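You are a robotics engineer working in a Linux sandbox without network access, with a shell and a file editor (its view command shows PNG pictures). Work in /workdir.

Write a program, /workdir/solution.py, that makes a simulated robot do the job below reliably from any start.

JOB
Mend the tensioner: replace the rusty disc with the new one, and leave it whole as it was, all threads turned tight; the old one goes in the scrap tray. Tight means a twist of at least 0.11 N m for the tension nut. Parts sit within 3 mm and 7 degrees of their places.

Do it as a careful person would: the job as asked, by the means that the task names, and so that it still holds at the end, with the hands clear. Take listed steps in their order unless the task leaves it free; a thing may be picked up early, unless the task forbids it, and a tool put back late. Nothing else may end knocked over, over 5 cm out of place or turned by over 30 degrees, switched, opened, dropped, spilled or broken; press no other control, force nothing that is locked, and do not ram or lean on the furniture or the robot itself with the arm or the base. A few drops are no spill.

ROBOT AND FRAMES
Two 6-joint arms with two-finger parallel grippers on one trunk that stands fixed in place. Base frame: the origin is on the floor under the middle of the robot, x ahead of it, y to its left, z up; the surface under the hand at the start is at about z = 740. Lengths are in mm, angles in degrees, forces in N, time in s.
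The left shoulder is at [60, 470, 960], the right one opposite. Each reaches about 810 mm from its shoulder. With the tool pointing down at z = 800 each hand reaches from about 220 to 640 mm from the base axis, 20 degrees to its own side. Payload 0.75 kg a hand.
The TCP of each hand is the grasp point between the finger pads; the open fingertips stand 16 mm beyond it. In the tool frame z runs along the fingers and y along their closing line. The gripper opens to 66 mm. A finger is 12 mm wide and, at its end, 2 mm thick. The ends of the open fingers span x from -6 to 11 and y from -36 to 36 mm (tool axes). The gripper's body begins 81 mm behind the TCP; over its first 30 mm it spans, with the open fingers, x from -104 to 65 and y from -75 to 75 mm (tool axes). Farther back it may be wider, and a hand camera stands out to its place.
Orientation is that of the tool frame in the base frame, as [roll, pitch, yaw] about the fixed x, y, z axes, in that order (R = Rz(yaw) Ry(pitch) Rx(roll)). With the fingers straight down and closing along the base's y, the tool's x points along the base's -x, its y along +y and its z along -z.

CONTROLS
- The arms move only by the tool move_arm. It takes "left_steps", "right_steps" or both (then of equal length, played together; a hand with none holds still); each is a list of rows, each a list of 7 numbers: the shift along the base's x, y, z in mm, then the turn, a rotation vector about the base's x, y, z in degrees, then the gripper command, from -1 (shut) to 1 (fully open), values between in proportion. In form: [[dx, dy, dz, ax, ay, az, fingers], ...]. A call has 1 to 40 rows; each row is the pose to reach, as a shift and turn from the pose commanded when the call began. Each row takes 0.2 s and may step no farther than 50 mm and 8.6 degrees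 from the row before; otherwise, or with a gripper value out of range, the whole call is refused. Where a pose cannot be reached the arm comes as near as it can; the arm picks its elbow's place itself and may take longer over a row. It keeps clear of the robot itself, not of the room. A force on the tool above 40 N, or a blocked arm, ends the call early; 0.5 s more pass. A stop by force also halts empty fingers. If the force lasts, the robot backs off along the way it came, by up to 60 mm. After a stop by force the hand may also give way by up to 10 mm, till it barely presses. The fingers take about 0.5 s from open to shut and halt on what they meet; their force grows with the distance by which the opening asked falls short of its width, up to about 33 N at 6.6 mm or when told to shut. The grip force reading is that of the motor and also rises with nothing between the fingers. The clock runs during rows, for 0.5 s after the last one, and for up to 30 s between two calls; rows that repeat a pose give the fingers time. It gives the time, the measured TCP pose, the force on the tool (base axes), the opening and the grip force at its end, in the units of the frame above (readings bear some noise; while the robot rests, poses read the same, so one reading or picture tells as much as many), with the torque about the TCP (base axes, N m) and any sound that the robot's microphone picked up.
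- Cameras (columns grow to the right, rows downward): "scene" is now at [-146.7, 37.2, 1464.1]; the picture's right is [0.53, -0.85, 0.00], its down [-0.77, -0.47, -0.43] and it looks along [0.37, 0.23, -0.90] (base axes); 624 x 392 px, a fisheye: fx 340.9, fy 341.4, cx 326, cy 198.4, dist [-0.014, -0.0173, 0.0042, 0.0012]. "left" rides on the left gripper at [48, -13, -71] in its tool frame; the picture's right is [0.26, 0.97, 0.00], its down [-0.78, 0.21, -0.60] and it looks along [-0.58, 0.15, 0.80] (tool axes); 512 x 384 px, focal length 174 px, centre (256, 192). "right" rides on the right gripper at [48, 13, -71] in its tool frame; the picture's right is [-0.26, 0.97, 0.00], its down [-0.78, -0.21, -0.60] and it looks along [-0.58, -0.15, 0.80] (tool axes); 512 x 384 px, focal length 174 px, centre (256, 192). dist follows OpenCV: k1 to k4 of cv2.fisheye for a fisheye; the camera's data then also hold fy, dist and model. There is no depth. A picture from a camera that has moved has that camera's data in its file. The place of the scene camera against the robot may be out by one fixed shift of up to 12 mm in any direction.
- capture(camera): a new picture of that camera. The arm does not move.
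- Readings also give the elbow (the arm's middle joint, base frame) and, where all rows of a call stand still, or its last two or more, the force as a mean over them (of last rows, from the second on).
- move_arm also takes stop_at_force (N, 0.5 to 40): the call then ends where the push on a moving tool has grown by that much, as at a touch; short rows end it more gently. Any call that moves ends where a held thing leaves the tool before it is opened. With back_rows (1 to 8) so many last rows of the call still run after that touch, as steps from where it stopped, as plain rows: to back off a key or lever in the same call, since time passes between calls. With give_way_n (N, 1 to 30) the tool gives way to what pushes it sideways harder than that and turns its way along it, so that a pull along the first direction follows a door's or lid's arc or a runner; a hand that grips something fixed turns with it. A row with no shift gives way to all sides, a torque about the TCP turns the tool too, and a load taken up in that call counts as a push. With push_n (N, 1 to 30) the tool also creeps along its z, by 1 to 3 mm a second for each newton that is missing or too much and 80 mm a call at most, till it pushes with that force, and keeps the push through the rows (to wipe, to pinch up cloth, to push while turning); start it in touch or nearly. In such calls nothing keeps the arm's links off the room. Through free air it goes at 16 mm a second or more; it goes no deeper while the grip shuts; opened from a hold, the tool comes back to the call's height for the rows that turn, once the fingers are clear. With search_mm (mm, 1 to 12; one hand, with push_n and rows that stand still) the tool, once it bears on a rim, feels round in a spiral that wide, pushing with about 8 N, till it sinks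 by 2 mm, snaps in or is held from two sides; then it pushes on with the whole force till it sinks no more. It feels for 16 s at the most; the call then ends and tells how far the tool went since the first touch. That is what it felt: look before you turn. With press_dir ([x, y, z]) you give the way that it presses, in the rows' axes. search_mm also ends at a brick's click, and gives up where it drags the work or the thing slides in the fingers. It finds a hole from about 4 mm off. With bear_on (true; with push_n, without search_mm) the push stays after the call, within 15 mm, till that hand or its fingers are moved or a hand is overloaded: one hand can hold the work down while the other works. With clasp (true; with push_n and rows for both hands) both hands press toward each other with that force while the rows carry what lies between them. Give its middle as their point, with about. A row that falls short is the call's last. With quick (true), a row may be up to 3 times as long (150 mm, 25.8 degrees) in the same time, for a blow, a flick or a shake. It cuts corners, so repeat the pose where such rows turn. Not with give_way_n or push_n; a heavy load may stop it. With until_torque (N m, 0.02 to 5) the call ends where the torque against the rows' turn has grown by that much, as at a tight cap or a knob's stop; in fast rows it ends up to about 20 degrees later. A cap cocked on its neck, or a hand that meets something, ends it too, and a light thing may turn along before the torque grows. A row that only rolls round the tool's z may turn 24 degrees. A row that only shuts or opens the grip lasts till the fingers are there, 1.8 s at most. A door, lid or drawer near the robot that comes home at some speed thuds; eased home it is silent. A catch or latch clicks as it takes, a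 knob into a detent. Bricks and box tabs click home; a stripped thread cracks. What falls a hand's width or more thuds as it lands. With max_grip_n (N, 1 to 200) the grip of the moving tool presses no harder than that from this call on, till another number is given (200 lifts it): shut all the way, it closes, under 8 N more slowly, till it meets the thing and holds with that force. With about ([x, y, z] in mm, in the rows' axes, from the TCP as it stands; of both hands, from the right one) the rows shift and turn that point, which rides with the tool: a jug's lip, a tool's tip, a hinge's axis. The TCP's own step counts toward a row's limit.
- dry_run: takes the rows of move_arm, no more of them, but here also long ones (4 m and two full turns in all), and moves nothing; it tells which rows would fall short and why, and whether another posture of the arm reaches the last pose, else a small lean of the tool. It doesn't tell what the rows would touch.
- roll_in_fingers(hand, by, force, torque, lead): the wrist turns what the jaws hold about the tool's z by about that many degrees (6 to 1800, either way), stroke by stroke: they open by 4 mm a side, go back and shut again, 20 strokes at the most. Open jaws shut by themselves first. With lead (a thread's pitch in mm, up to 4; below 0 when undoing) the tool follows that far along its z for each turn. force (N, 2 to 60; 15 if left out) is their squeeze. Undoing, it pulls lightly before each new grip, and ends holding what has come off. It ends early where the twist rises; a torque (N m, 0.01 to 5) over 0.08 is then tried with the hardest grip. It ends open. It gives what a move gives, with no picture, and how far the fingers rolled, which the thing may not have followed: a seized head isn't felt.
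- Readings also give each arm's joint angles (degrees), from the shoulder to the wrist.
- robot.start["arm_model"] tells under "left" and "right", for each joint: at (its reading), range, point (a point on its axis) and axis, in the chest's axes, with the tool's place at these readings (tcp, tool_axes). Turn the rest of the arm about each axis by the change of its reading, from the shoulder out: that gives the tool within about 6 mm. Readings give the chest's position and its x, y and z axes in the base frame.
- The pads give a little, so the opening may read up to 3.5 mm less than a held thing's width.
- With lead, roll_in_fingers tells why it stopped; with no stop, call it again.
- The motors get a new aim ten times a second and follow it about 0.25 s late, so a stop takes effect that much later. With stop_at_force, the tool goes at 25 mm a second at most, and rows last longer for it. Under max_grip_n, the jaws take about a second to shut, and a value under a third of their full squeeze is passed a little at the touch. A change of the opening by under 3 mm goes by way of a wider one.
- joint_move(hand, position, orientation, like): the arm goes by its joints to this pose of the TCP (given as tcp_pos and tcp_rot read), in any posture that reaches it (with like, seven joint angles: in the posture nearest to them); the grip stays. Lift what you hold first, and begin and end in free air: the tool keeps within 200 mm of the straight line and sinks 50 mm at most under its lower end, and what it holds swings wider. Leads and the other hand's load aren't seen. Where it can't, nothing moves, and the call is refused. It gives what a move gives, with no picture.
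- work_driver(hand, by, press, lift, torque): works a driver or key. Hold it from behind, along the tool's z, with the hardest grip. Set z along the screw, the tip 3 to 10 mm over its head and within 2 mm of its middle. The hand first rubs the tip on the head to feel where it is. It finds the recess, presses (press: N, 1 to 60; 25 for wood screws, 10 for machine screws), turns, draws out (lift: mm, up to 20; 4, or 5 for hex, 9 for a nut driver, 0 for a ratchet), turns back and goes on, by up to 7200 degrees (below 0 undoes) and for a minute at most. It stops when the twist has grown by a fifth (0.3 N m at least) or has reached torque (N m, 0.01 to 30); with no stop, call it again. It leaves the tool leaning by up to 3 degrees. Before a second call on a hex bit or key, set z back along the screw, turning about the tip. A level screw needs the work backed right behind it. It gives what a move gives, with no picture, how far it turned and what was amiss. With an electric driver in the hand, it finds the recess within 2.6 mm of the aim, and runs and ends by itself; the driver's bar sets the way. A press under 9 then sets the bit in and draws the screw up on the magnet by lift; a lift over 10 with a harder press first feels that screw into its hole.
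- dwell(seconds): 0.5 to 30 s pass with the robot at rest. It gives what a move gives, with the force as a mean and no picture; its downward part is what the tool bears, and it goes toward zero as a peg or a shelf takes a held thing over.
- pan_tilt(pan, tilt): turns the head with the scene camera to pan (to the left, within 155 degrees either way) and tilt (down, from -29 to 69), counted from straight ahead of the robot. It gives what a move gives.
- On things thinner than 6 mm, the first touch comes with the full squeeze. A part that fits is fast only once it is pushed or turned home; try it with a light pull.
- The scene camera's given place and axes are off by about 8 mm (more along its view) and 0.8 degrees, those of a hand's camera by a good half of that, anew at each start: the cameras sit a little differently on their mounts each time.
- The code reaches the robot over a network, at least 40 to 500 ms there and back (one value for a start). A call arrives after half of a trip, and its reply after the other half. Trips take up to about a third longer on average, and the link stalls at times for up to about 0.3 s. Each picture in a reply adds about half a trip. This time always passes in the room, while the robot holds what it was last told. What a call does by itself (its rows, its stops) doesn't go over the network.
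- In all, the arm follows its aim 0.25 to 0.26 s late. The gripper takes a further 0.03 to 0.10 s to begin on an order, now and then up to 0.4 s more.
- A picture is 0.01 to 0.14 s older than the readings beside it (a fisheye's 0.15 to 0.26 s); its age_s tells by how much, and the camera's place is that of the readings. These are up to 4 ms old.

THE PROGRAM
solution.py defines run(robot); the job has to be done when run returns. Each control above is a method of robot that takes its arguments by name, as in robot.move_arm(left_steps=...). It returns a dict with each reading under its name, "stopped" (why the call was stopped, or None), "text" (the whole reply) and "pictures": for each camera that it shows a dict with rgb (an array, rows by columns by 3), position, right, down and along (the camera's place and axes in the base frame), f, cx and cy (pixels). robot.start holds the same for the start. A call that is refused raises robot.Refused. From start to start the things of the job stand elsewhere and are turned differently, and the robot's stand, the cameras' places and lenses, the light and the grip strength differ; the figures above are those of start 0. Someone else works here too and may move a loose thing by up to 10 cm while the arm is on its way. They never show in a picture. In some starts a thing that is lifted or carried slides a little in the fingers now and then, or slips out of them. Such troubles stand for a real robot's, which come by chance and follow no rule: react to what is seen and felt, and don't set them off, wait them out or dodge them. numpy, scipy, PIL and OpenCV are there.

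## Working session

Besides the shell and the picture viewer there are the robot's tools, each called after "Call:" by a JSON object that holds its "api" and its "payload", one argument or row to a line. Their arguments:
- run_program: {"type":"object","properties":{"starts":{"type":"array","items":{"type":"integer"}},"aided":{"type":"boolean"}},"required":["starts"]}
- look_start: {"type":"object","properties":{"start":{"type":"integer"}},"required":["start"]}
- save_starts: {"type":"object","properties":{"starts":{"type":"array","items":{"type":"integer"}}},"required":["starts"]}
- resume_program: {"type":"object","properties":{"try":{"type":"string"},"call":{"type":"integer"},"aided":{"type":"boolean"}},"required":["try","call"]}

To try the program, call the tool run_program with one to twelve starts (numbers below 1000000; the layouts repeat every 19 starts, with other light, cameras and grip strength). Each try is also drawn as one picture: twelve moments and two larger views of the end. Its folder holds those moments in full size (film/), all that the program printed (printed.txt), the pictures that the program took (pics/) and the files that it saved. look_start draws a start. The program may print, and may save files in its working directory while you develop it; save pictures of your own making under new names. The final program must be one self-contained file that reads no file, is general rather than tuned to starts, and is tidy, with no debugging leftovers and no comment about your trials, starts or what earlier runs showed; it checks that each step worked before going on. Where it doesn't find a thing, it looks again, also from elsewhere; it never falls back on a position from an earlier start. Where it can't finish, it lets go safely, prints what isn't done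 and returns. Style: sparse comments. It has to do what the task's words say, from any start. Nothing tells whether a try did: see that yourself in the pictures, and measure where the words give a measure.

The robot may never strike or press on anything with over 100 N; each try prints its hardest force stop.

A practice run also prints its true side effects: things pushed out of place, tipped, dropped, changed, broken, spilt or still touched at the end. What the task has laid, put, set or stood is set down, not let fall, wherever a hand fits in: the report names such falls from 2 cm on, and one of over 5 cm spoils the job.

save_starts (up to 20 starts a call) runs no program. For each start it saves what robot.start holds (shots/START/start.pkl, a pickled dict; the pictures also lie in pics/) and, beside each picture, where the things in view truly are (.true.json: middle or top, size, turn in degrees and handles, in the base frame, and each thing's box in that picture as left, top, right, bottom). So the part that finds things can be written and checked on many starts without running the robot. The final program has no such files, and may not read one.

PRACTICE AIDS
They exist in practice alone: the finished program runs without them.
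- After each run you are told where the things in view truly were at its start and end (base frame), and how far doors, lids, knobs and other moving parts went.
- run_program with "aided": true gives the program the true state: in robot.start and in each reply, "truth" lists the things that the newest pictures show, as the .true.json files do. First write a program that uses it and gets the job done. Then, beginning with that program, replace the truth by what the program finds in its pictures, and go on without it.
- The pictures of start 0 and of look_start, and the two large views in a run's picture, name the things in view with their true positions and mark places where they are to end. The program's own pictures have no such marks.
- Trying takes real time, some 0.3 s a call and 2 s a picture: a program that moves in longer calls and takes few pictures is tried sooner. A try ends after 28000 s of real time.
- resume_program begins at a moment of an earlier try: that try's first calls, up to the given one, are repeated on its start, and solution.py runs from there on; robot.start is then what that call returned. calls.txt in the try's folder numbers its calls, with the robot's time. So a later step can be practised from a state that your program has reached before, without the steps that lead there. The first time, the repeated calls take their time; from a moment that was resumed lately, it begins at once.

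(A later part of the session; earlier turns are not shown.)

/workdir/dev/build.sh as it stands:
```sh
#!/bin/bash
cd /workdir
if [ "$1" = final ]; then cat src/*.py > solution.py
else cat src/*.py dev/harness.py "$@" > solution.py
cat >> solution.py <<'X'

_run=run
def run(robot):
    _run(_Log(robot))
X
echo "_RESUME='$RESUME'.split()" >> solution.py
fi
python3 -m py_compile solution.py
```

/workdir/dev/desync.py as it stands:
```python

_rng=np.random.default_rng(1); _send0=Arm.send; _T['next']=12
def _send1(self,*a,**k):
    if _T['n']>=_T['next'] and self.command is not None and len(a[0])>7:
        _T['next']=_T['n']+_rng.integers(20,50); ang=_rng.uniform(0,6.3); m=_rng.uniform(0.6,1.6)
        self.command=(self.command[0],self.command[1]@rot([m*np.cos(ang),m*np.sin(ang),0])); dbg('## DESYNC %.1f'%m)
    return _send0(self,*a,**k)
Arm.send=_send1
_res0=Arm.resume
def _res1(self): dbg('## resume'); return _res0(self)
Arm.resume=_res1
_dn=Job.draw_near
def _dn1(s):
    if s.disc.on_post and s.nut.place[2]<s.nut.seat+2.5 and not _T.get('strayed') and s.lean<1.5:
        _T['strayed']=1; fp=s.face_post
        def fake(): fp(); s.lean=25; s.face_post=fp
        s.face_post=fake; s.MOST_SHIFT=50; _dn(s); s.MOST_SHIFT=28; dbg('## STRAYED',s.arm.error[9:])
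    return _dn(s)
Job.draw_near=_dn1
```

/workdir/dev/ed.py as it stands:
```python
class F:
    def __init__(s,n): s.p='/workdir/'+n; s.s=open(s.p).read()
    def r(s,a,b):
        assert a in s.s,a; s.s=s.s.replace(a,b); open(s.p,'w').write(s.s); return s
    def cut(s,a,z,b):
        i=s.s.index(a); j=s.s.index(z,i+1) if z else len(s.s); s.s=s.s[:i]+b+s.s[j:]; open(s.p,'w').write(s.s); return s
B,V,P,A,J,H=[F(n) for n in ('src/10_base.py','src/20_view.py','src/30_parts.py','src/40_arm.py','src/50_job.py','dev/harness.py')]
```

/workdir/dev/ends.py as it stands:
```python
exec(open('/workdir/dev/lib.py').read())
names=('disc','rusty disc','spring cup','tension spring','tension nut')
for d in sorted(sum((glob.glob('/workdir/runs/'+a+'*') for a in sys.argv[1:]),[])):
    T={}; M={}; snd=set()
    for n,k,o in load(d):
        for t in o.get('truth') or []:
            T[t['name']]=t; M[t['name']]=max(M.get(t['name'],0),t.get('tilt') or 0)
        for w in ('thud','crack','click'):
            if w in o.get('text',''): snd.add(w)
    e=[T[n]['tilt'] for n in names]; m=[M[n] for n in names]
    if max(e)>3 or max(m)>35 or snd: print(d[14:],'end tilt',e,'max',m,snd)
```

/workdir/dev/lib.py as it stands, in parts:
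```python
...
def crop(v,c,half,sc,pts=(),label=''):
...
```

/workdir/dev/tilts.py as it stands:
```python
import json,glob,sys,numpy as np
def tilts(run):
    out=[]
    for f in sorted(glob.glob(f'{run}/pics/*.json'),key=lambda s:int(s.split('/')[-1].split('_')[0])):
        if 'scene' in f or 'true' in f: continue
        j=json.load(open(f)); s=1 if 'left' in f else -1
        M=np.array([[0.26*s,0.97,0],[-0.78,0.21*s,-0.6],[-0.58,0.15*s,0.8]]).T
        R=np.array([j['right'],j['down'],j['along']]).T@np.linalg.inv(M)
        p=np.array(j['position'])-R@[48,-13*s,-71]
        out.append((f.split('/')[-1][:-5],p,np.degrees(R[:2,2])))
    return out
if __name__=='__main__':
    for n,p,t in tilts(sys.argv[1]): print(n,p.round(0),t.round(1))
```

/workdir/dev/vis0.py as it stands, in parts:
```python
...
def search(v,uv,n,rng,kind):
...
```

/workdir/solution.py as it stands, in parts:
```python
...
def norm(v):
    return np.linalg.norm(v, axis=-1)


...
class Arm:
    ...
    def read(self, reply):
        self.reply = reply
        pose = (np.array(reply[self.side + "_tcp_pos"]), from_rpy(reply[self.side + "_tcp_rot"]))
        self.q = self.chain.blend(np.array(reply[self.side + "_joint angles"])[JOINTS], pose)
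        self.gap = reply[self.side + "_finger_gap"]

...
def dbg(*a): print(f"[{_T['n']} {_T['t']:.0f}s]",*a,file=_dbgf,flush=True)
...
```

```bash
cd /workdir && for r in runs/055_*; do echo $r; grep '##' $r/dbg.txt | sed -E 's/\[([0-9]+) [0-9]+s\] ## /\1:/; s/DESYNC /D/; s/resume/r/' | cut -c1-70 | tr '\n' ' '; echo; grep -o 'look.*' $r/dbg.txt | tail -7 | sed -E 's/.*tilt/tilt/' | cut -c1-130; done; python3 dev/ends.py runs/055_* 2>&1 | head -12 | cut -c1-200
```

```text
runs/055_start608
14:D0.7 40:r 48:D0.9 54:r 83:D1.0 85:r 129:D0.6 137:r 163:D0.9 210:D0.9 226:r 252:D1.0 264:r 283:D0.9 290:r 319:D1.1 325:STRAYED [-21.11 -41.65  12.77] 325:r 339:D1.6 341:r 401:D0.9 425:D1.6 
tilt [1.2  1.94] gap 44.4 block [-21.11 -41.65  12.77] (array([-22., -41., 795.]), -77.0, 0)
tilt [-0.07 -0.23] gap 31.4 block [-21.91 -42.43  12.5 ] (array([-22., -41., 795.]), -77.0, 0)
tilt [-1.7   0.54] gap 44.2 block [-14.33 -28.4   14.88] (array([-15., -27., 795.]), -75.0, 0)
tilt [-0.37 -0.48] gap 30.6 block [-14.94 -29.75  14.7 ] (array([-15., -28., 795.]), -75.0, 0)
tilt [-0.48 -0.33] gap 30.6 block [-14.89 -29.67  14.56] (array([-15., -28., 795.]), -75.0, 0)
tilt [ 0.08 -0.24] gap 30.9 block [-15.39 -30.53  14.53] (array([-15., -29., 795.]), -75.0, 0)
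tilt [3.63 2.28] gap 43.6 block [-15.61 -28.83  14.87] (array([-15., -29., 795.]), -75.0, 0)
runs/055_start610
14:D0.7 48:D0.9 50:r 90:D1.0 95:r 138:D0.6 141:r 171:D0.9 174:r 218:D0.9 231:r 261:D1.0 265:r 285:D0.9 289:r 319:STRAYED [-25.77 -39.65   5.78] 323:D1.1 335:r 368:D1.6 370:r 419:D0.9 
tilt [1.01 1.23] gap 44.6 block [-10.06 -24.51   9.32] (array([-13., -25., 795.]), -67.0, 0)
tilt [1.89 2.36] gap 44.6 block [-10.13 -24.45  15.35] (array([-13., -25., 795.]), -67.0, 0)
tilt [0.69 0.76] gap 44.6 block [-12.98 -25.49  22.42] (array([-13., -25., 795.]), -67.0, 0)
tilt [-1.37  0.5 ] gap 31.1 block [-13.51 -25.47  22.46] (array([-13., -25., 795.]), -67.0, 0)
tilt [-0.53 -0.36] gap 30.8 block [-13.46 -25.24  22.44] (array([-13., -24., 795.]), -67.0, 0)
tilt [-0.63 -1.43] gap 30.3 block [-13.15 -25.12  22.47] (array([-13., -24., 795.]), -67.0, 0)
tilt [-1.06 -1.8 ] gap 44.7 block [-12.99 -24.66  22.39] (array([-13., -24., 795.]), -68.0, 0)
runs/055_start612
14:D0.7 18:r 48:D0.9 50:r 77:r 79:r 87:D1.0 88:r 134:D0.6 136:r 168:D0.9 170:r 214:D0.9 225:r 256:D1.0 260:r 279:D0.9 285:STRAYED [-32.25  36.6    7.32] 305:r 335:D1.1 337:r 363:D1.6 365:r 
tilt [-0.2   0.05] gap 30.6 block [-4.77  2.08 -0.47] (array([ -5.,   3., 795.]), -90.0, 0)
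tilt [ 1.48 -0.77] gap 44.3 block [-32.25  36.6    7.32] (array([-32.,  37., 795.]), -82.0, 0)
tilt [ 0.8  -0.46] gap 44.0 block [-21.46  23.75  11.01] (array([-22.,  25., 795.]), -79.0, 0)
tilt [-0.86 -0.51] gap 31.3 block [-22.1   23.41  11.21] (array([-22.,  25., 795.]), -79.0, 0)
tilt [-1.12 -0.14] gap 30.6 block [-22.56  23.6   10.26] (array([-23.,  25., 795.]), -80.0, 0)
tilt [-0.14  0.34] gap 30.4 block [-22.88  23.96  10.28] (array([-23.,  24., 795.]), -80.0, 0)
tilt [-0.65  0.17] gap 43.9 block [-22.81  25.6    9.29] (array([-23.,  25., 795.]), -81.0, 0)
runs/055_start614
14:D0.7 16:r 49:D0.9 51:r 85:D1.0 91:r 136:D0.6 140:r 169:D0.9 171:r 218:D0.9 221:r 260:D1.0 262:r 282:STRAYED [-34.48  31.5   12.66] 286:D0.9 293:r 321:D1.1 347:D1.6 349:r 
tilt [-0.31  0.89] gap 30.7 block [-10.26   7.83   5.95] (array([-10.,   8., 795.]), -84.0, 0)
tilt [ 5.94 -4.98] gap 44.4 block [-34.48  31.5   12.66] (array([-35.,  31., 795.]), -77.0, 0)
tilt [ 1.46 -0.39] gap 44.1 block [-22.3   23.41  10.09] (array([-23.,  23., 795.]), -81.0, 0)
tilt [-0.11  0.45] gap 31.1 block [-23.74  22.71   9.34] (array([-23.,  23., 795.]), -81.0, 0)
tilt [-0.15  0.41] gap 30.6 block [-23.66  22.72   9.27] (array([-23.,  23., 795.]), -81.0, 0)
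tilt [0.1 2.4] gap 30.6 block [-25.23  24.73   7.69] (array([-25.,  25., 795.]), -83.0, 0)
tilt [-0.92  1.33] gap 44.5 block [-23.9   25.82   6.97] (array([-25.,  25., 795.]), -83.0, 0)
runs/055_start617
19:D0.7 25:r 53:D0.9 55:r 94:D1.0 99:r 143:D0.6 145:r 176:D0.9 178:r 222:D0.9 226:r 268:D1.0 274:STRAYED [-33.25 -35.22  14.13] 274:r 295:D0.9 299:r 333:D1.1 335:r 369:D1.6 371:r 
tilt [0.18 0.32] gap 44.1 block [-15.05 -26.23  19.75] (array([-18., -27., 795.]), -62.0, 0)
tilt [2.37 2.98] gap 44.1 block [-17.73 -27.1   26.81] (array([-18., -27., 795.]), -62.0, 0)
tilt [-0.05  0.24] gap 44.1 block [-17.91 -27.49  27.71] (array([-18., -27., 795.]), -62.0, 0)
tilt [ 1.02 -0.37] gap 31.0 block [-18.22 -27.57  27.92] (array([-18., -27., 795.]), -62.0, 0)
tilt [-0.91  0.23] gap 30.5 block [-18.4  -27.63  27.92] (array([-18., -27., 795.]), -62.0, 0)
tilt [-0.67  0.67] gap 30.6 block [-18.47 -27.94  28.01] (array([-18., -27., 795.]), -62.0, 0)
tilt [ 0.29 -0.11] gap 43.6 block [-18.6  -27.89  27.38] (array([-18., -27., 795.]), -62.0, 0)
```

```bash
cd /workdir && python3 - <<'E'
exec(open('dev/ed.py').read())
J.r("    MOST_SHIFT = 28\n","    MOST_SHIFT, STRAYED = 28, 42\n")
J.r("norm(place[:2]) < self.MOST_SHIFT + 10","norm(place[:2]) < self.STRAYED")
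import glob,re,numpy as np
o=[]
for r in sorted(glob.glob('runs/026_*')+glob.glob('runs/030_*')+glob.glob('runs/039_*')+glob.glob('runs/043_*')):
    try: L=[l for l in open(r+'/dbg.txt') if '] look ' in l]
    except: continue
    if not L: continue
    b=np.array(re.search(r'block \[([^\]]*)\]',L[-1]).group(1).split(),float); o.append((round(float(np.hypot(*b[:2]))),round(float(b[2])),int(r.split('start')[1])%19))
print(len(o)); print(sorted(o)[-10:]); print(sorted(o,key=lambda x:abs(x[1]))[-10:])
E
dev/build.sh final && awk 'length>120' solution.py | wc -l
```

```text
47
[(9, 2, 14), (10, -3, 7), (18, 0, 7), (20, -2, 12), (21, 0, 17), (26, 6, 9), (27, 0, 9), (31, 0, 9), (34, -4, 9), (34, 2, 17)]
[(1, -3, 6), (6, -4, 10), (7, -4, 4), (34, -4, 9), (4, -4, 5), (9, -4, 7), (9, -5, 10), (9, -5, 4), (26, 6, 9), (7, -7, 6)]
0
```

Call:
{"api": "run_program", "payload": {
  "starts": [620,621,622,623,624,625,626,627,628,629,630,631]
}}

```text
start 620: the program ran to its end; ended at 670 s after 325 calls; force stops 0; side effects: none; picture: runs/056_start620/film.png
truly, at the start (base frame, mm): disc middle [304.0, 107.0, 753.0], turned 150.0 degrees; spring cup middle [390.0, -10.0, 814.0], turned -90.0 degrees; tension spring middle [390.0, -10.0, 826.0], turned -90.0 degrees; tension nut middle [390.0, -10.0, 843.0], turned -90.0 degrees; rusty disc middle [390.0, -10.0, 803.0], turned -90.0 degrees; scrap top [390.0, -145.0, 752.0], turned -90.0 degrees; scrap tray middle [390.0, -145.0, 759.0], turned -90.0 degrees; tensioner block middle [390.0, -10.0, 795.0], turned -90.0 degrees; service board middle [360.0, -10.0, 744.0], turned -90.0 degrees; embroidery hoop middle [554.0, 189.0, 744.0], turned -20.0 degrees; tensioner leaflet middle [680.0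, -85.0, 873.0], turned -90.0 degrees; lint roller middle [510.0, 410.0, 766.0], turned -85.0 degrees
truly, at the end (base frame, mm): disc middle [387.0, -13.0, 803.0], turned 136.0 degrees; spring cup middle [388.0, -12.0, 814.0], turned -91.0 degrees; tension nut middle [388.0, -12.0, 843.0], turned -143.0 degrees; rusty disc middle [390.0, -145.0, 757.0], turned -79.0 degrees; scrap top [390.0, -145.0, 752.0], turned -90.0 degrees; lint roller middle [510.0, 410.0, 766.0], turned -85.0 degrees; scrap tray middle [390.0, -145.0, 759.0], turned -90.0 degrees; sponge middle [600.0, 360.0, 756.0]; embroidery hoop middle [554.0, 189.0, 744.0], turned -20.0 degrees; linen square middle [643.0, -523.0, 753.0], its own corners [[509.0, -390.0, 753.0], [517.0, -647.0, 759.0], [760.0, -648.0, 753.0], [754.0, -392.0, 759.0]], 100% lying open; wool pressing mat middle [640.0, -520.0, 746.0], turned -90.0 degrees
The tensioner is mended, its nut tight at 0.21 N m, the rusty disc in the tray.

start 621: the program ran to its end; ended at 605 s after 340 calls; force stops 0; side effects: none; picture: runs/056_start621/film.png
truly, at the start (base frame, mm): disc middle [361.0, -54.0, 753.0], turned -164.0 degrees; spring cup middle [440.0, -60.0, 814.0], turned -90.0 degrees; tension spring middle [440.0, -60.0, 826.0], turned -90.0 degrees; tension nut middle [440.0, -60.0, 843.0], turned -90.0 degrees; rusty disc middle [440.0, -60.0, 803.0], turned -90.0 degrees; scrap top [463.0, 100.0, 752.0], turned 127.0 degrees; scrap tray middle [463.0, 100.0, 759.0], turned 127.0 degrees; tensioner block middle [440.0, -60.0, 795.0], turned -90.0 degrees; service board middle [410.0, -60.0, 744.0], turned -90.0 degrees; embroidery hoop middle [604.0, 139.0, 744.0], turned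 -20.0 degrees; tensioner leaflet middle [730.0, -135.0, 873.0], turned -90.0 degrees; lint roller middle [560.0, 360.0, 766.0], turned -85.0 degrees; sponge middle [650.0, 310.0, 756.0]
truly, at the end (base frame, mm): disc middle [437.0, -63.0, 803.0], turned -161.0 degrees; spring cup middle [438.0, -63.0, 814.0], turned -91.0 degrees; tension nut middle [438.0, -63.0, 843.0], turned 175.0 degrees; rusty disc middle [462.0, 99.0, 757.0], turned -63.0 degrees; scrap top [463.0, 100.0, 752.0], turned 127.0 degrees; lint roller middle [560.0, 360.0, 766.0], turned -85.0 degrees; scrap tray middle [463.0, 100.0, 759.0], turned 127.0 degrees; sponge middle [650.0, 310.0, 756.0]; tensioner block middle [438.0, -63.0, 795.0], turned -90.0 degrees; service board middle [410.0, -60.0, 744.0], turned -90.0 degrees
The tensioner is mended, its nut tight at 0.19 N m, the rusty disc in the tray.

start 622: the program ran to its end; ended at 575 s after 328 calls; force stops 1, the hardest at 40 N; side effects: none; picture: runs/056_start622/film.png
truly, at the start (base frame, mm): disc middle [439.0, 95.0, 753.0], turned -29.0 degrees; spring cup middle [390.0, -10.0, 814.0], turned -90.0 degrees; tension spring middle [390.0, -10.0, 826.0], turned -90.0 degrees; tension nut middle [390.0, -10.0, 843.0], turned -90.0 degrees; rusty disc middle [390.0, -10.0, 803.0], turned -90.0 degrees; scrap top [390.0, -145.0, 752.0], turned -90.0 degrees; scrap tray middle [390.0, -145.0, 759.0], turned -90.0 degrees; tensioner block middle [390.0, -10.0, 795.0], turned -90.0 degrees; service board middle [360.0, -10.0, 744.0], turned -90.0 degrees; tensioner leaflet middle [680.0, -85.0, 873.0], turned -90.0 degrees; embroidery hoop middle [554.0, 189.0, 744.0], turned -20.0 degrees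; lint roller middle [510.0, 410.0, 766.0], turned -85.0 degrees; sponge middle [600.0, 360.0, 756.0]
truly, at the end (base frame, mm): disc middle [388.0, -14.0, 803.0], turned -49.0 degrees; tension nut middle [387.0, -14.0, 843.0], turned -131.0 degrees; rusty disc middle [390.0, -145.0, 757.0], turned -99.0 degrees; scrap top [390.0, -145.0, 752.0], turned -90.0 degrees; lint roller middle [510.0, 410.0, 766.0], turned -85.0 degrees; scrap tray middle [390.0, -145.0, 759.0], turned -90.0 degrees; sponge middle [600.0, 360.0, 756.0]; embroidery hoop middle [554.0, 189.0, 744.0], turned -20.0 degrees; linen square middle [643.0, -523.0, 753.0], its own corners [[509.0, -390.0, 753.0], [517.0, -647.0, 759.0], [760.0, -648.0, 753.0], [754.0, -392.0, 759.0]], 100% lying open; wool pressing mat middle [640.0, -520.0, 746.0], turned -90.0 degrees
The tensioner is mended, its nut tight at 0.24 N m, the rusty disc in the tray.

start 623: the program ran to its end; ended at 627 s after 306 calls; force stops 0; side effects: none; picture: runs/056_start623/film.png
truly, at the start (base frame, mm): disc middle [413.0, 147.0, 752.0], turned -38.0 degrees; spring cup middle [340.0, 40.0, 814.0], turned -90.0 degrees; tension spring middle [340.0, 40.0, 826.0], turned -90.0 degrees; tension nut middle [340.0, 40.0, 843.0], turned -90.0 degrees; rusty disc middle [340.0, 40.0, 803.0], turned -90.0 degrees; scrap top [340.0, -95.0, 752.0], turned -90.0 degrees; scrap tray middle [340.0, -95.0, 759.0], turned -90.0 degrees; tensioner block middle [340.0, 40.0, 795.0], turned -90.0 degrees; service board middle [310.0, 40.0, 744.0], turned -90.0 degrees; tensioner leaflet middle [630.0, -35.0, 873.0], turned -90.0 degrees; embroidery hoop middle [504.0, 239.0, 744.0], turned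 -20.0 degrees; lint roller middle [460.0, 460.0, 766.0], turned -85.0 degrees
truly, at the end (base frame, mm): disc middle [338.0, 157.0, 765.0], turned -39.0 degrees; spring cup middle [380.0, 199.0, 754.0], turned -74.0 degrees; tension spring middle [291.0, 189.0, 757.0], turned -84.0 degrees; tension nut middle [351.0, 173.0, 756.0], turned 175.0 degrees; rusty disc middle [342.0, -97.0, 757.0], turned -97.0 degrees; scrap top [340.0, -95.0, 752.0], turned -90.0 degrees; lint roller middle [460.0, 460.0, 766.0], turned -85.0 degrees; sponge middle [550.0, 410.0, 756.0]; embroidery hoop middle [504.0, 239.0, 744.0], turned -20.0 degrees; linen square middle [593.0, -473.0, 753.0], its own corners [[459.0, -340.0, 753.0], [467.0, -597.0, 759.0], [710.0, -598.0, 753.0], [704.0, -342.0, 759.0]], 100% lying open; wool pressing mat middle [590.0, -470.0, 746.0], turned -90.0 degrees; scrap tray middle [340.0, -95.0, 759.0], turned -90.0 degrees; folded fabric middle [670.0, 490.0, 748.0], turned -87.0 degrees
Stopped: the new disc is not to be seen. Not done: put on the new disc; put on the spring cup; put on the tension spring; put on the tension nut; tighten the nut.

start 624: the program ran to its end; ended at 692 s after 355 calls; force stops 0; side effects: none; picture: runs/056_start624/film.png
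truly, at the start (base frame, mm): disc middle [426.0, 169.0, 753.0], turned -64.0 degrees; spring cup middle [390.0, 40.0, 814.0], turned -90.0 degrees; tension spring middle [390.0, 40.0, 826.0], turned -90.0 degrees; tension nut middle [390.0, 40.0, 843.0], turned -90.0 degrees; rusty disc middle [390.0, 40.0, 803.0], turned -90.0 degrees; scrap top [390.0, -95.0, 752.0], turned -90.0 degrees; scrap tray middle [390.0, -95.0, 759.0], turned -90.0 degrees; tensioner block middle [390.0, 40.0, 795.0], turned -90.0 degrees; service board middle [360.0, 40.0, 744.0], turned -90.0 degrees; embroidery hoop middle [554.0, 239.0, 744.0], turned -20.0 degrees; tensioner leaflet middle [680.0, -35.0, 873.0], turned -90.0 degrees; lint roller middle [510.0, 460.0, 766.0], turned -85.0 degrees
truly, at the end (base frame, mm): disc middle [387.0, 44.0, 803.0], turned -77.0 degrees; spring cup middle [387.0, 44.0, 814.0], turned -86.0 degrees; tension nut middle [387.0, 44.0, 843.0], turned -134.0 degrees; rusty disc middle [391.0, -95.0, 757.0], turned -85.0 degrees; scrap top [390.0, -96.0, 752.0], turned -90.0 degrees; lint roller middle [510.0, 460.0, 766.0], turned -85.0 degrees; sponge middle [600.0, 410.0, 756.0]; embroidery hoop middle [554.0, 239.0, 744.0], turned -20.0 degrees; scrap tray middle [390.0, -96.0, 759.0], turned -90.0 degrees; linen square middle [643.0, -473.0, 753.0], its own corners [[509.0, -340.0, 753.0], [517.0, -597.0, 759.0], [760.0, -598.0, 753.0], [754.0, -342.0, 759.0]], 100% lying open; wool pressing mat middle [640.0, -470.0, 746.0], turned -90.0 degrees; tensioner block middle [387.0, 44.0, 795.0], turned -89.0 degrees
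The tensioner is mended, its nut tight at 0.20 N m, the rusty disc in the tray.

start 625: the program ran to its end; ended at 710 s after 381 calls; force stops 0; side effects: none; picture: runs/056_start625/film.png
truly, at the start (base frame, mm): disc middle [484.0, 123.0, 753.0], turned 60.0 degrees; tension nut middle [490.0, -60.0, 843.0], turned -90.0 degrees; scrap top [490.0, -195.0, 752.0], turned -90.0 degrees; tensioner block middle [490.0, -60.0, 795.0], turned -90.0 degrees; service board middle [460.0, -60.0, 744.0], turned -90.0 degrees; scrap tray middle [490.0, -195.0, 759.0], turned -90.0 degrees; embroidery hoop middle [654.0, 138.0, 744.0], turned -20.0 degrees; lint roller middle [610.0, 360.0, 766.0], turned -85.0 degrees
truly, at the end (base frame, mm): disc middle [469.0, -78.0, 803.0], turned 31.0 degrees; tension nut middle [469.0, -78.0, 843.0], turned 145.0 degrees; rusty disc middle [493.0, -193.0, 757.0], turned -79.0 degrees; scrap top [490.0, -195.0, 752.0], turned -90.0 degrees; scrap tray middle [490.0, -195.0, 759.0], turned -90.0 degrees; lint roller middle [610.0, 360.0, 766.0], turned -85.0 degrees; tensioner block middle [469.0, -78.0, 795.0], turned -89.0 degrees
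The tensioner is mended, its nut tight at 0.21 N m, the rusty disc in the tray.

start 626: the program ran to its end; ended at 617 s after 338 calls; force stops 0; side effects: none; picture: runs/056_start626/film.png
truly, at the start (base frame, mm): disc middle [320.0, 272.0, 753.0], turned -90.0 degrees; spring cup middle [390.0, 90.0, 814.0], turned -90.0 degrees; tension spring middle [390.0, 90.0, 826.0], turned -90.0 degrees; tension nut middle [390.0, 90.0, 843.0], turned -90.0 degrees; rusty disc middle [390.0, 90.0, 803.0], turned -90.0 degrees; scrap top [390.0, -45.0, 752.0], turned -90.0 degrees; scrap tray middle [390.0, -45.0, 759.0], turned -90.0 degrees; tensioner block middle [390.0, 90.0, 795.0], turned -90.0 degrees; service board middle [360.0, 90.0, 744.0], turned -90.0 degrees; embroidery hoop middle [554.0, 289.0, 744.0], turned -20.0 degrees; tensioner leaflet middle [680.0, 15.0, 873.0], turned -90.0 degrees; lint roller middle [510.0, 510.0, 766.0], turned -85.0 degrees
truly, at the end (base frame, mm): disc middle [387.0, 93.0, 803.0], turned -106.0 degrees; spring cup middle [387.0, 92.0, 814.0], turned -88.0 degrees; tension nut middle [387.0, 93.0, 843.0], turned 168.0 degrees; rusty disc middle [391.0, -44.0, 757.0], turned -98.0 degrees; scrap top [390.0, -45.0, 752.0], turned -90.0 degrees; lint roller middle [510.0, 510.0, 766.0], turned -85.0 degrees; embroidery hoop middle [554.0, 289.0, 744.0], turned -20.0 degrees; sponge middle [600.0, 460.0, 756.0]; tensioner block middle [387.0, 93.0, 795.0], turned -92.0 degrees; service board middle [360.0, 90.0, 744.0], turned -90.0 degrees; linen square middle [643.0, -423.0, 753.0], its own corners [[509.0, -290.0, 753.0], [517.0, -547.0, 759.0], [760.0, -548.0, 753.0], [754.0, -292.0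, 759.0]], 100% lying open; wool pressing mat middle [640.0, -420.0, 746.0], turned -90.0 degrees
The tensioner is mended, its nut tight at 0.19 N m, the rusty disc in the tray.

start 627: the program ran to its end; ended at 720 s after 389 calls; force stops 0; side effects: none; picture: runs/056_start627/film.png
truly, at the start (base frame, mm): disc middle [288.0, 174.0, 753.0], turned 158.0 degrees; spring cup middle [340.0, -10.0, 814.0], turned -90.0 degrees; tension spring middle [340.0, -10.0, 826.0], turned -90.0 degrees; tension nut middle [340.0, -10.0, 843.0], turned -90.0 degrees; rusty disc middle [340.0, -10.0, 803.0], turned -90.0 degrees; scrap top [340.0, -145.0, 752.0], turned -90.0 degrees; scrap tray middle [340.0, -145.0, 759.0], turned -90.0 degrees; embroidery hoop middle [504.0, 189.0, 744.0], turned -20.0 degrees; tensioner block middle [340.0, -10.0, 795.0], turned -90.0 degrees; service board middle [310.0, -10.0, 744.0], turned -90.0 degrees; tensioner leaflet middle [630.0, -85.0, 873.0], turned -90.0 degrees; lint roller middle [460.0, 410.0, 766.0], turned -85.0 degrees; sponge middle [550.0, 360.0, 756.0]; embroidery hoop middle [673.0, 203.0, 744.0], turned 40.0 degrees
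truly, at the end (base frame, mm): disc middle [338.0, -15.0, 803.0], turned -113.0 degrees; spring cup middle [338.0, -14.0, 814.0], turned -94.0 degrees; tension nut middle [338.0, -15.0, 843.0], turned 169.0 degrees; rusty disc middle [340.0, -145.0, 757.0], turned -99.0 degrees; scrap top [340.0, -145.0, 752.0], turned -90.0 degrees; lint roller middle [460.0, 410.0, 766.0], turned -85.0 degrees; sponge middle [550.0, 360.0, 756.0]; scrap tray middle [340.0, -145.0, 759.0], turned -90.0 degrees; embroidery hoop middle [504.0, 189.0, 744.0], turned -20.0 degrees; linen square middle [593.0, -523.0, 753.0], its own corners [[459.0, -390.0, 753.0], [467.0, -647.0, 759.0], [710.0, -648.0, 753.0], [704.0, -392.0, 759.0]], 100% lying open; wool pressing mat middle [590.0, -520.0, 746.0], turned -90.0 degrees; folded fabric middle [670.0, 440.0, 748.0], turned -87.0 degrees
The tensioner is mended, its nut tight at 0.20 N m, the rusty disc in the tray.

start 628: the program ran to its end; ended at 689 s after 348 calls; force stops 0; side effects: none; picture: runs/056_start628/film.png
truly, at the start (base frame, mm): spring cup middle [290.0, -110.0, 814.0], turned -90.0 degrees; tension nut middle [290.0, -110.0, 843.0], turned -90.0 degrees; rusty disc middle [290.0, -110.0, 803.0], turned -90.0 degrees; scrap top [290.0, -245.0, 752.0], turned -90.0 degrees; tensioner block middle [290.0, -110.0, 795.0], turned -90.0 degrees; embroidery hoop middle [454.0, 89.0, 744.0], turned -20.0 degrees; service board middle [260.0, -110.0, 744.0], turned -90.0 degrees; lint roller middle [410.0, 310.0, 766.0], turned -85.0 degrees; tensioner leaflet middle [580.0, -185.0, 873.0], turned -90.0 degrees; sponge middle [500.0, 260.0, 756.0]; scrap tray middle [290.0, -245.0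, 759.0], turned -90.0 degrees; embroidery hoop middle [623.0, 102.0, 744.0], turned 40.0 degrees; linen square middle [543.0, -623.0, 753.0], its own corners [[409.0, -490.0, 753.0], [417.0, -747.0, 759.0], [660.0, -748.0, 753.0], [654.0, -492.0, 759.0]], 100% lying open; wool pressing mat middle [540.0, -620.0, 746.0], turned -90.0 degrees
truly, at the end (base frame, mm): disc middle [290.0, -114.0, 803.0], turned 27.0 degrees; spring cup middle [291.0, -113.0, 814.0], turned -91.0 degrees; tension nut middle [290.0, -113.0, 843.0], turned -86.0 degrees; rusty disc middle [290.0, -246.0, 757.0], turned -103.0 degrees; scrap top [290.0, -245.0, 752.0], turned -90.0 degrees; lint roller middle [410.0, 310.0, 766.0], turned -85.0 degrees; scrap tray middle [290.0, -245.0, 759.0], turned -90.0 degrees; sponge middle [500.0, 260.0, 756.0]; tensioner leaflet middle [580.0, -185.0, 873.0], turned -90.0 degrees; tensioner block middle [290.0, -113.0, 795.0], turned -91.0 degrees; service board middle [260.0, -110.0, 744.0], turned -90.0 degrees; folded fabric middle [620.0, 340.0, 748.0], turned -87.0 degrees; linen square middle [543.0, -623.0, 753.0], its own corners [[409.0, -490.0, 753.0], [417.0, -747.0, 759.0], [660.0, -748.0, 753.0], [654.0, -492.0, 759.0]], 100% lying open; wool pressing mat middle [540.0, -620.0, 746.0], turned -90.0 degrees; embroidery hoop middle [454.0, 89.0, 744.0], turned -20.0 degrees
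The tensioner is mended, its nut tight at 0.17 N m, the rusty disc in the tray.

start 629: the program ran to its end; ended at 718 s after 369 calls; force stops 0; side effects: none; picture: runs/056_start629/film.png
truly, at the start (base frame, mm): disc middle [419.0, 26.0, 750.0], turned -169.0 degrees; spring cup middle [340.0, -60.0, 814.0], turned -90.0 degrees; tension spring middle [340.0, -60.0, 826.0], turned -90.0 degrees; tension nut middle [340.0, -60.0, 843.0], turned -90.0 degrees; rusty disc middle [340.0, -60.0, 803.0], turned -90.0 degrees; scrap top [340.0, -195.0, 752.0], turned -90.0 degrees; tensioner block middle [340.0, -60.0, 795.0], turned -90.0 degrees; service board middle [310.0, -60.0, 744.0], turned -90.0 degrees; embroidery hoop middle [504.0, 139.0, 744.0], turned -20.0 degrees; scrap tray middle [340.0, -195.0, 759.0], turned -90.0 degrees; lint roller middle [460.0, 360.0, 766.0], turned -85.0 degrees; tensioner leaflet middle [630.0, -135.0, 873.0], turned -90.0 degrees; sponge middle [550.0, 310.0, 756.0]; embroidery hoop middle [673.0, 152.0, 744.0], turned 40.0 degrees
truly, at the end (base frame, mm): disc middle [339.0, -61.0, 803.0], turned 104.0 degrees; tension spring middle [338.0, -61.0, 826.0], turned -140.0 degrees; tension nut middle [338.0, -61.0, 843.0], turned -148.0 degrees; rusty disc middle [341.0, -196.0, 757.0], turned -100.0 degrees; scrap top [340.0, -195.0, 752.0], turned -90.0 degrees; lint roller middle [460.0, 360.0, 766.0], turned -85.0 degrees; scrap tray middle [340.0, -195.0, 759.0], turned -90.0 degrees; sponge middle [550.0, 310.0, 756.0]; linen square middle [593.0, -573.0, 753.0], its own corners [[459.0, -440.0, 753.0], [467.0, -697.0, 759.0], [710.0, -698.0, 753.0], [704.0, -442.0, 759.0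]], 100% lying open; wool pressing mat middle [590.0, -570.0, 746.0], turned -90.0 degrees; embroidery hoop middle [504.0, 139.0, 744.0], turned -20.0 degrees; tensioner block middle [338.0, -61.0, 795.0], turned -89.0 degrees; service board middle [310.0, -60.0, 744.0], turned -90.0 degrees; folded fabric middle [670.0, 390.0, 748.0], turned -87.0 degrees; tensioner leaflet middle [630.0, -135.0, 873.0], turned -90.0 degrees
The tensioner is mended, its nut tight at 0.21 N m, the rusty disc in the tray.

start 630: the program ran to its end; ended at 637 s after 335 calls; force stops 0; side effects: none; picture: runs/056_start630/film.png
truly, at the start (base frame, mm): disc middle [345.0, 151.0, 753.0], turned 102.0 degrees; spring cup middle [390.0, -10.0, 814.0], turned -90.0 degrees; tension spring middle [390.0, -10.0, 826.0], turned -90.0 degrees; tension nut middle [390.0, -10.0, 843.0], turned -90.0 degrees; rusty disc middle [390.0, -10.0, 803.0], turned -90.0 degrees; scrap top [390.0, -145.0, 752.0], turned -90.0 degrees; scrap tray middle [390.0, -145.0, 759.0], turned -90.0 degrees; tensioner block middle [390.0, -10.0, 795.0], turned -90.0 degrees; embroidery hoop middle [554.0, 189.0, 744.0], turned -20.0 degrees; service board middle [360.0, -10.0, 744.0], turned -90.0 degrees; lint roller middle [510.0, 410.0, 766.0], turned -85.0 degrees; tensioner leaflet middle [680.0, -85.0, 873.0], turned -90.0 degrees; sponge middle [600.0, 360.0, 756.0]; embroidery hoop middle [723.0, 202.0, 744.0], turned 40.0 degrees
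truly, at the end (base frame, mm): disc middle [387.0, -17.0, 803.0], turned 74.0 degrees; tension nut middle [387.0, -17.0, 843.0], turned 178.0 degrees; rusty disc middle [391.0, -146.0, 757.0], turned -73.0 degrees; scrap top [390.0, -145.0, 752.0], turned -90.0 degrees; lint roller middle [510.0, 410.0, 766.0], turned -85.0 degrees; scrap tray middle [390.0, -145.0, 759.0], turned -90.0 degrees; sponge middle [600.0, 360.0, 756.0]; embroidery hoop middle [554.0, 189.0, 744.0], turned -20.0 degrees; linen square middle [643.0, -523.0, 753.0], its own corners [[509.0, -390.0, 753.0], [517.0, -647.0, 759.0], [760.0, -648.0, 753.0], [754.0, -392.0, 759.0]], 100% lying open; wool pressing mat middle [640.0, -520.0, 746.0], turned -90.0 degrees
The tensioner is mended, its nut tight at 0.20 N m, the rusty disc in the tray.

start 631: the program ran to its end; ended at 623 s after 379 calls; force stops 0; side effects: none; picture: runs/056_start631/film.png
truly, at the start (base frame, mm): disc middle [424.0, 198.0, 753.0], turned -46.0 degrees; spring cup middle [440.0, 40.0, 814.0], turned -90.0 degrees; tension nut middle [440.0, 40.0, 843.0], turned -90.0 degrees; rusty disc middle [440.0, 40.0, 803.0], turned -90.0 degrees; scrap top [440.0, -95.0, 752.0], turned -90.0 degrees; scrap tray middle [440.0, -95.0, 759.0], turned -90.0 degrees; tensioner block middle [440.0, 40.0, 795.0], turned -90.0 degrees; service board middle [410.0, 40.0, 744.0], turned -90.0 degrees; tensioner leaflet middle [730.0, -35.0, 873.0], turned -90.0 degrees
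truly, at the end (base frame, mm): disc middle [434.0, 46.0, 803.0], turned -63.0 degrees; spring cup middle [434.0, 46.0, 814.0], turned -91.0 degrees; tension nut middle [434.0, 46.0, 843.0], turned -150.0 degrees; rusty disc middle [444.0, -95.0, 757.0], turned -85.0 degrees; scrap top [440.0, -95.0, 752.0], turned -90.0 degrees; lint roller middle [560.0, 460.0, 766.0], turned -85.0 degrees; sponge middle [650.0, 410.0, 756.0]; embroidery hoop middle [604.0, 239.0, 744.0], turned -20.0 degrees; scrap tray middle [440.0, -95.0, 759.0], turned -90.0 degrees
The tensioner is mended, its nut tight at 0.18 N m, the rusty disc in the tray.
```

```bash
cd /workdir && cp solution.py solution_056.py && cp -r src src_056; python3 dev/tilts.py runs/056_start623 | sed -n '12,70p'; awk '$2>120&&$2<420{printf "%s:%s%s ", $1,$2,($4=="capture"?"C":($4=="joint_move"?"J":""))}' runs/056_start623/calls.txt
```

```text
059_left [333.  31. 858.] [-2.5 -6.4]
071_left [333.  30. 862.] [-2.6 -6. ]
079_left [334.  29. 867.] [-2.5 -6.4]
081_left [334.  29. 867.] [-2.5 -6.3]
084_left [351. 134. 834.] [-0.9 -5.9]
090_left [338. 144. 804.] [-0.6 -5. ]
093_left [336.  28. 880.] [-1.8 -6.2]
100_left [336.  28. 878.] [-1.8 -6. ]
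103_left [298. 167. 839.] [-0.4 -5.3]
109_left [291. 175. 805.] [ 0.1 -5.1]
112_left [336.  27. 880.] [-1.4 -6.2]
118_left [336.  27. 874.] [-1.8 -6. ]
121_left [392. 180. 837.] [ 0.3 -5.5]
126_left [383. 188. 802.] [ 0.6 -5.1]
130_left [336.  27. 876.] [-1.7 -5.8]
139_left [336.  28. 874.] [-2.1 -5.8]
141_left [ 341. -104.  866.] [  4. -18.]
148_left [ 339. -106.  816.] [  4.6 -18.4]
152_left [419. 136. 796.] [-26.4  -5.5]
171_left [421. 136. 763.] [-27.3  -4.4]
175_left [420. 137. 785.] [-26.9  -4.9]
177_left [345.  34. 867.] [-1.5 -5. ]
183_left [336.  34. 874.] [-1.2 -5.4]
196_left [337.  31. 867.] [-7.4  3.1]
214_left [338.  28. 865.] [-10.6   6.8]
220_left [335.  35. 884.] [-1.7 -5.5]
222_left [294.  39. 930.] [-2.1 -5.5]
224_left [271. 147. 931.] [-1.6 -5.4]
228_left [328. 128. 801.] [-0.7 -5.3]
230_left [324. 127. 898.] [-1.7 -5.9]
232_left [334.  29. 888.] [-2.4 -5.9]
234_left [294.  39. 931.] [-2.5 -5.5]
237_left [273. 147. 932.] [-1.7 -5.4]
239_left [293. -49. 942.] [-2.5 -6.9]
241_left [283.  68. 933.] [-1.8 -6.4]
243_left [357. 191. 932.] [ 0.4 -6.6]
248_right [305. -90. 950.] [ 0.3 -0.1]
250_right [304.  28. 929.] [ 0.6 -0.5]
252_right [282. -81. 925.] [-0.2 -1.3]
255_right [304. 117. 932.] [ 9.6 20.5]
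257_right [292.   0. 928.] [ 0.3 -0.6]
259_right [ 362. -122.  926.] [ 0.1 -1.1]
264_left [334.  29. 888.] [-1.7 -6. ]
266_left [295.  40. 930.] [-2.3 -5.5]
269_left [326. 126. 802.] [-0.  -5.5]
272_left [342. 140. 798.] [ 0.4 -5.9]
284_left [344. 143. 767.] [ 0.3 -5.3]
286_left [347. 154. 770.] [ 0.6 -5.2]
290_left [349. 158. 770.] [ 0.3 -4.9]
297_left [332.  32. 889.] [-1.3 -6. ]
299_left [295.  42. 929.] [-2.2 -5.3]
301_left [271. 149. 930.] [-1.5 -5.2]
303_left [293. -48. 934.] [-2.5 -6.1]
305_left [284.  71. 929.] [-2.2 -5.6]
308_left [358. 190. 932.] [ 0.6 -6.6]
312_right [304.  28. 927.] [ 0.5 -0.7]
314_right [283. -81. 927.] [-0.1 -1.2]
316_right [303. 119. 927.] [ 9. 20.]
319_right [293.   1. 927.] [ 0.5 -0.5]
58:122.3 59:123.3 60:125.3 61:125.4C 62:126.8 63:126.8C 64:133.1 65:133.2C 66:136.8 67:139.0 68:140.0 69:142.0 70:142.1C 71:143.2 72:147.6 73:147.7C 74:149.4 75:150.8 76:152.0 77:154.4 78:156.4 79:156.5C 80:161.2 81:161.3C 82:164.7 83:166.9 84:167.9 85:169.9 86:170.0C 87:171.1 88:175.9 89:176.0C 90:177.9 91:179.1 92:181.5 93:183.9 94:184.0C 95:188.7 96:188.8C 97:192.3 98:194.6 99:195.6 100:197.6 101:197.7C 102:198.8 103:203.6 104:203.7C 105:205.7 106:207.1 107:208.4 108:209.6 109:212.0 110:214.4 111:216.2 112:216.3C 113:220.4 114:220.5C 115:224.3 116:226.6 117:228.2 118:229.1 119:231.3 120:231.4C 121:233.4 122:239.4 123:239.5C 124:241.3 125:242.7 126:244.1 127:245.5 128:246.9 129:248.2 130:249.7 131:251.1 132:252.5 133:253.9 134:255.3 135:256.7 136:258.1 137:259.5 138:260.9 139:262.3 140:263.7 141:263.8C 142:265.1 143:267.3 144:267.4C 145:273.7 146:273.8C 147:275.3 148:277.5 149:279.7 150:282.1 151:282.2C 152:283.9 153:285.3 154:286.7 155:288.1 156:289.5 157:290.9 158:292.3 159:293.7 160:295.9 161:297.5 162:299.9 163:300.0C 164:301.7 165:303.1 166:304.5 167:305.9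 168:307.3 169:309.7 170:311.5 171:314.1 172:316.7 173:318.6 174:320.2 175:322.0 176:323.8 177:325.4 178:326.4 179:328.8 180:328.9C 181:330.0 182:331.6 183:332.6 184:335.6 185:335.7C 186:339.2 187:339.3C 188:344.3 189:344.4C 190:346.0 191:352.0 192:352.1C 193:355.6 194:355.7C 195:362.6 196:362.7C 197:366.0 198:366.1C 199:371.1 200:371.1C 201:377.1 202:377.2C 203:382.4 204:382.5C 205:389.3 206:389.4C 207:391.3 208:392.6J 209:397.1 210:397.1C 211:401.6 212:401.6C 213:406.5 214:406.6C 215:413.1 216:413.2C 217:419.4 218:419.5C 
```

View /workdir/runs/056_start623/film.png

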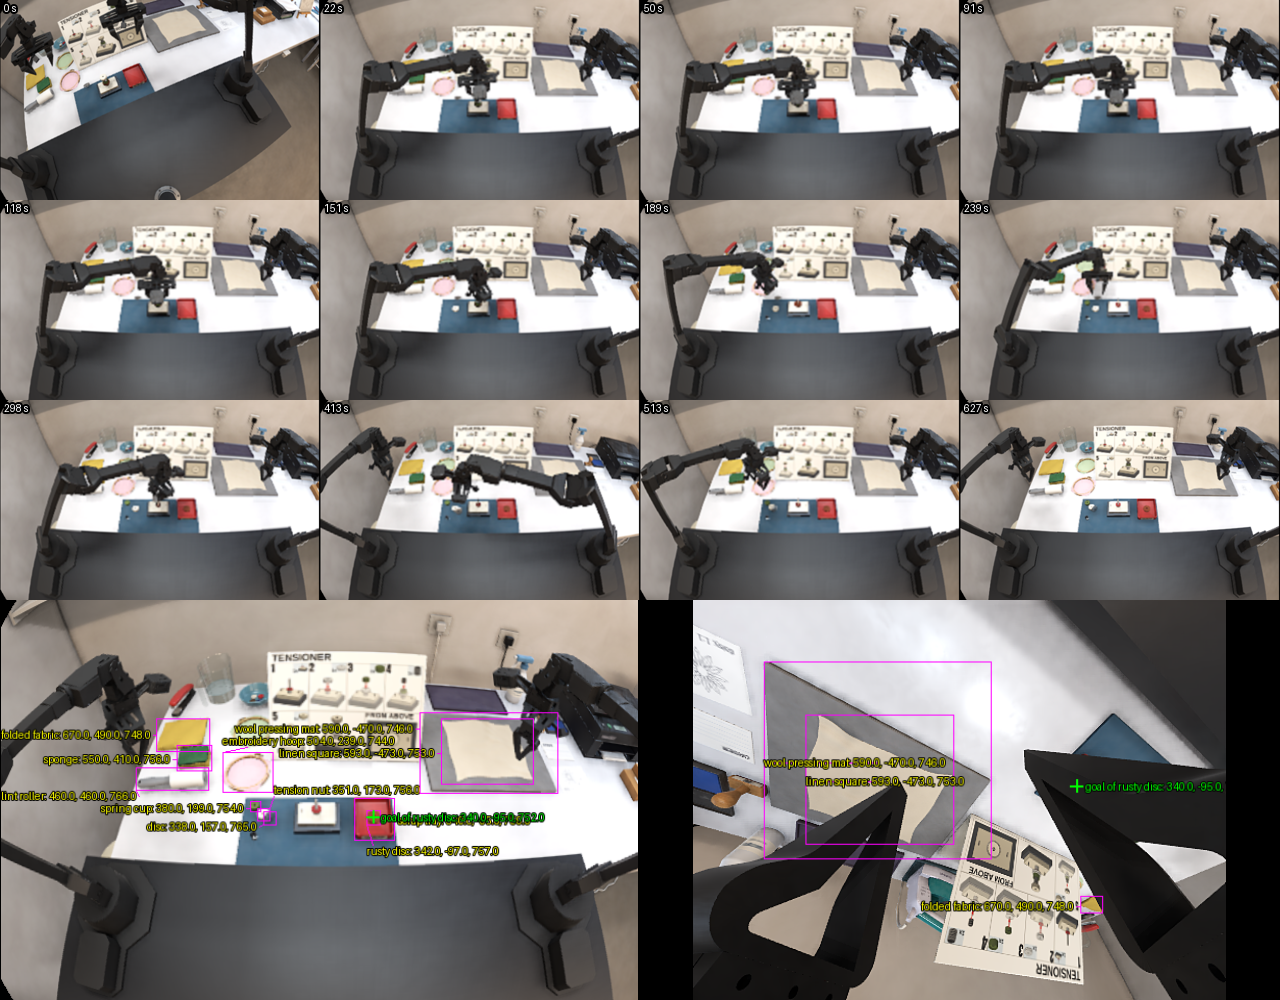

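```bash
cd /workdir && python3 - <<'E'
from PIL import Image, ImageDraw
ns='152 171 175 177 183 196 214 220 222 224 228 269 284 290 301 308'.split()
W=Image.new('RGB',(400*4,330*4))
for i,n in enumerate(ns):
    im=Image.open(f'runs/056_start623/pics/{n}_left.png').convert('RGB').crop((136,60,376,258)).resize((400,330),Image.LANCZOS)
    ImageDraw.Draw(im).text((4,4),n,fill=(255,0,0))
    W.paste(im,(400*(i%4),330*(i//4)))
W.save('/tmp/m.png')
E
```

```text
(no output)
```

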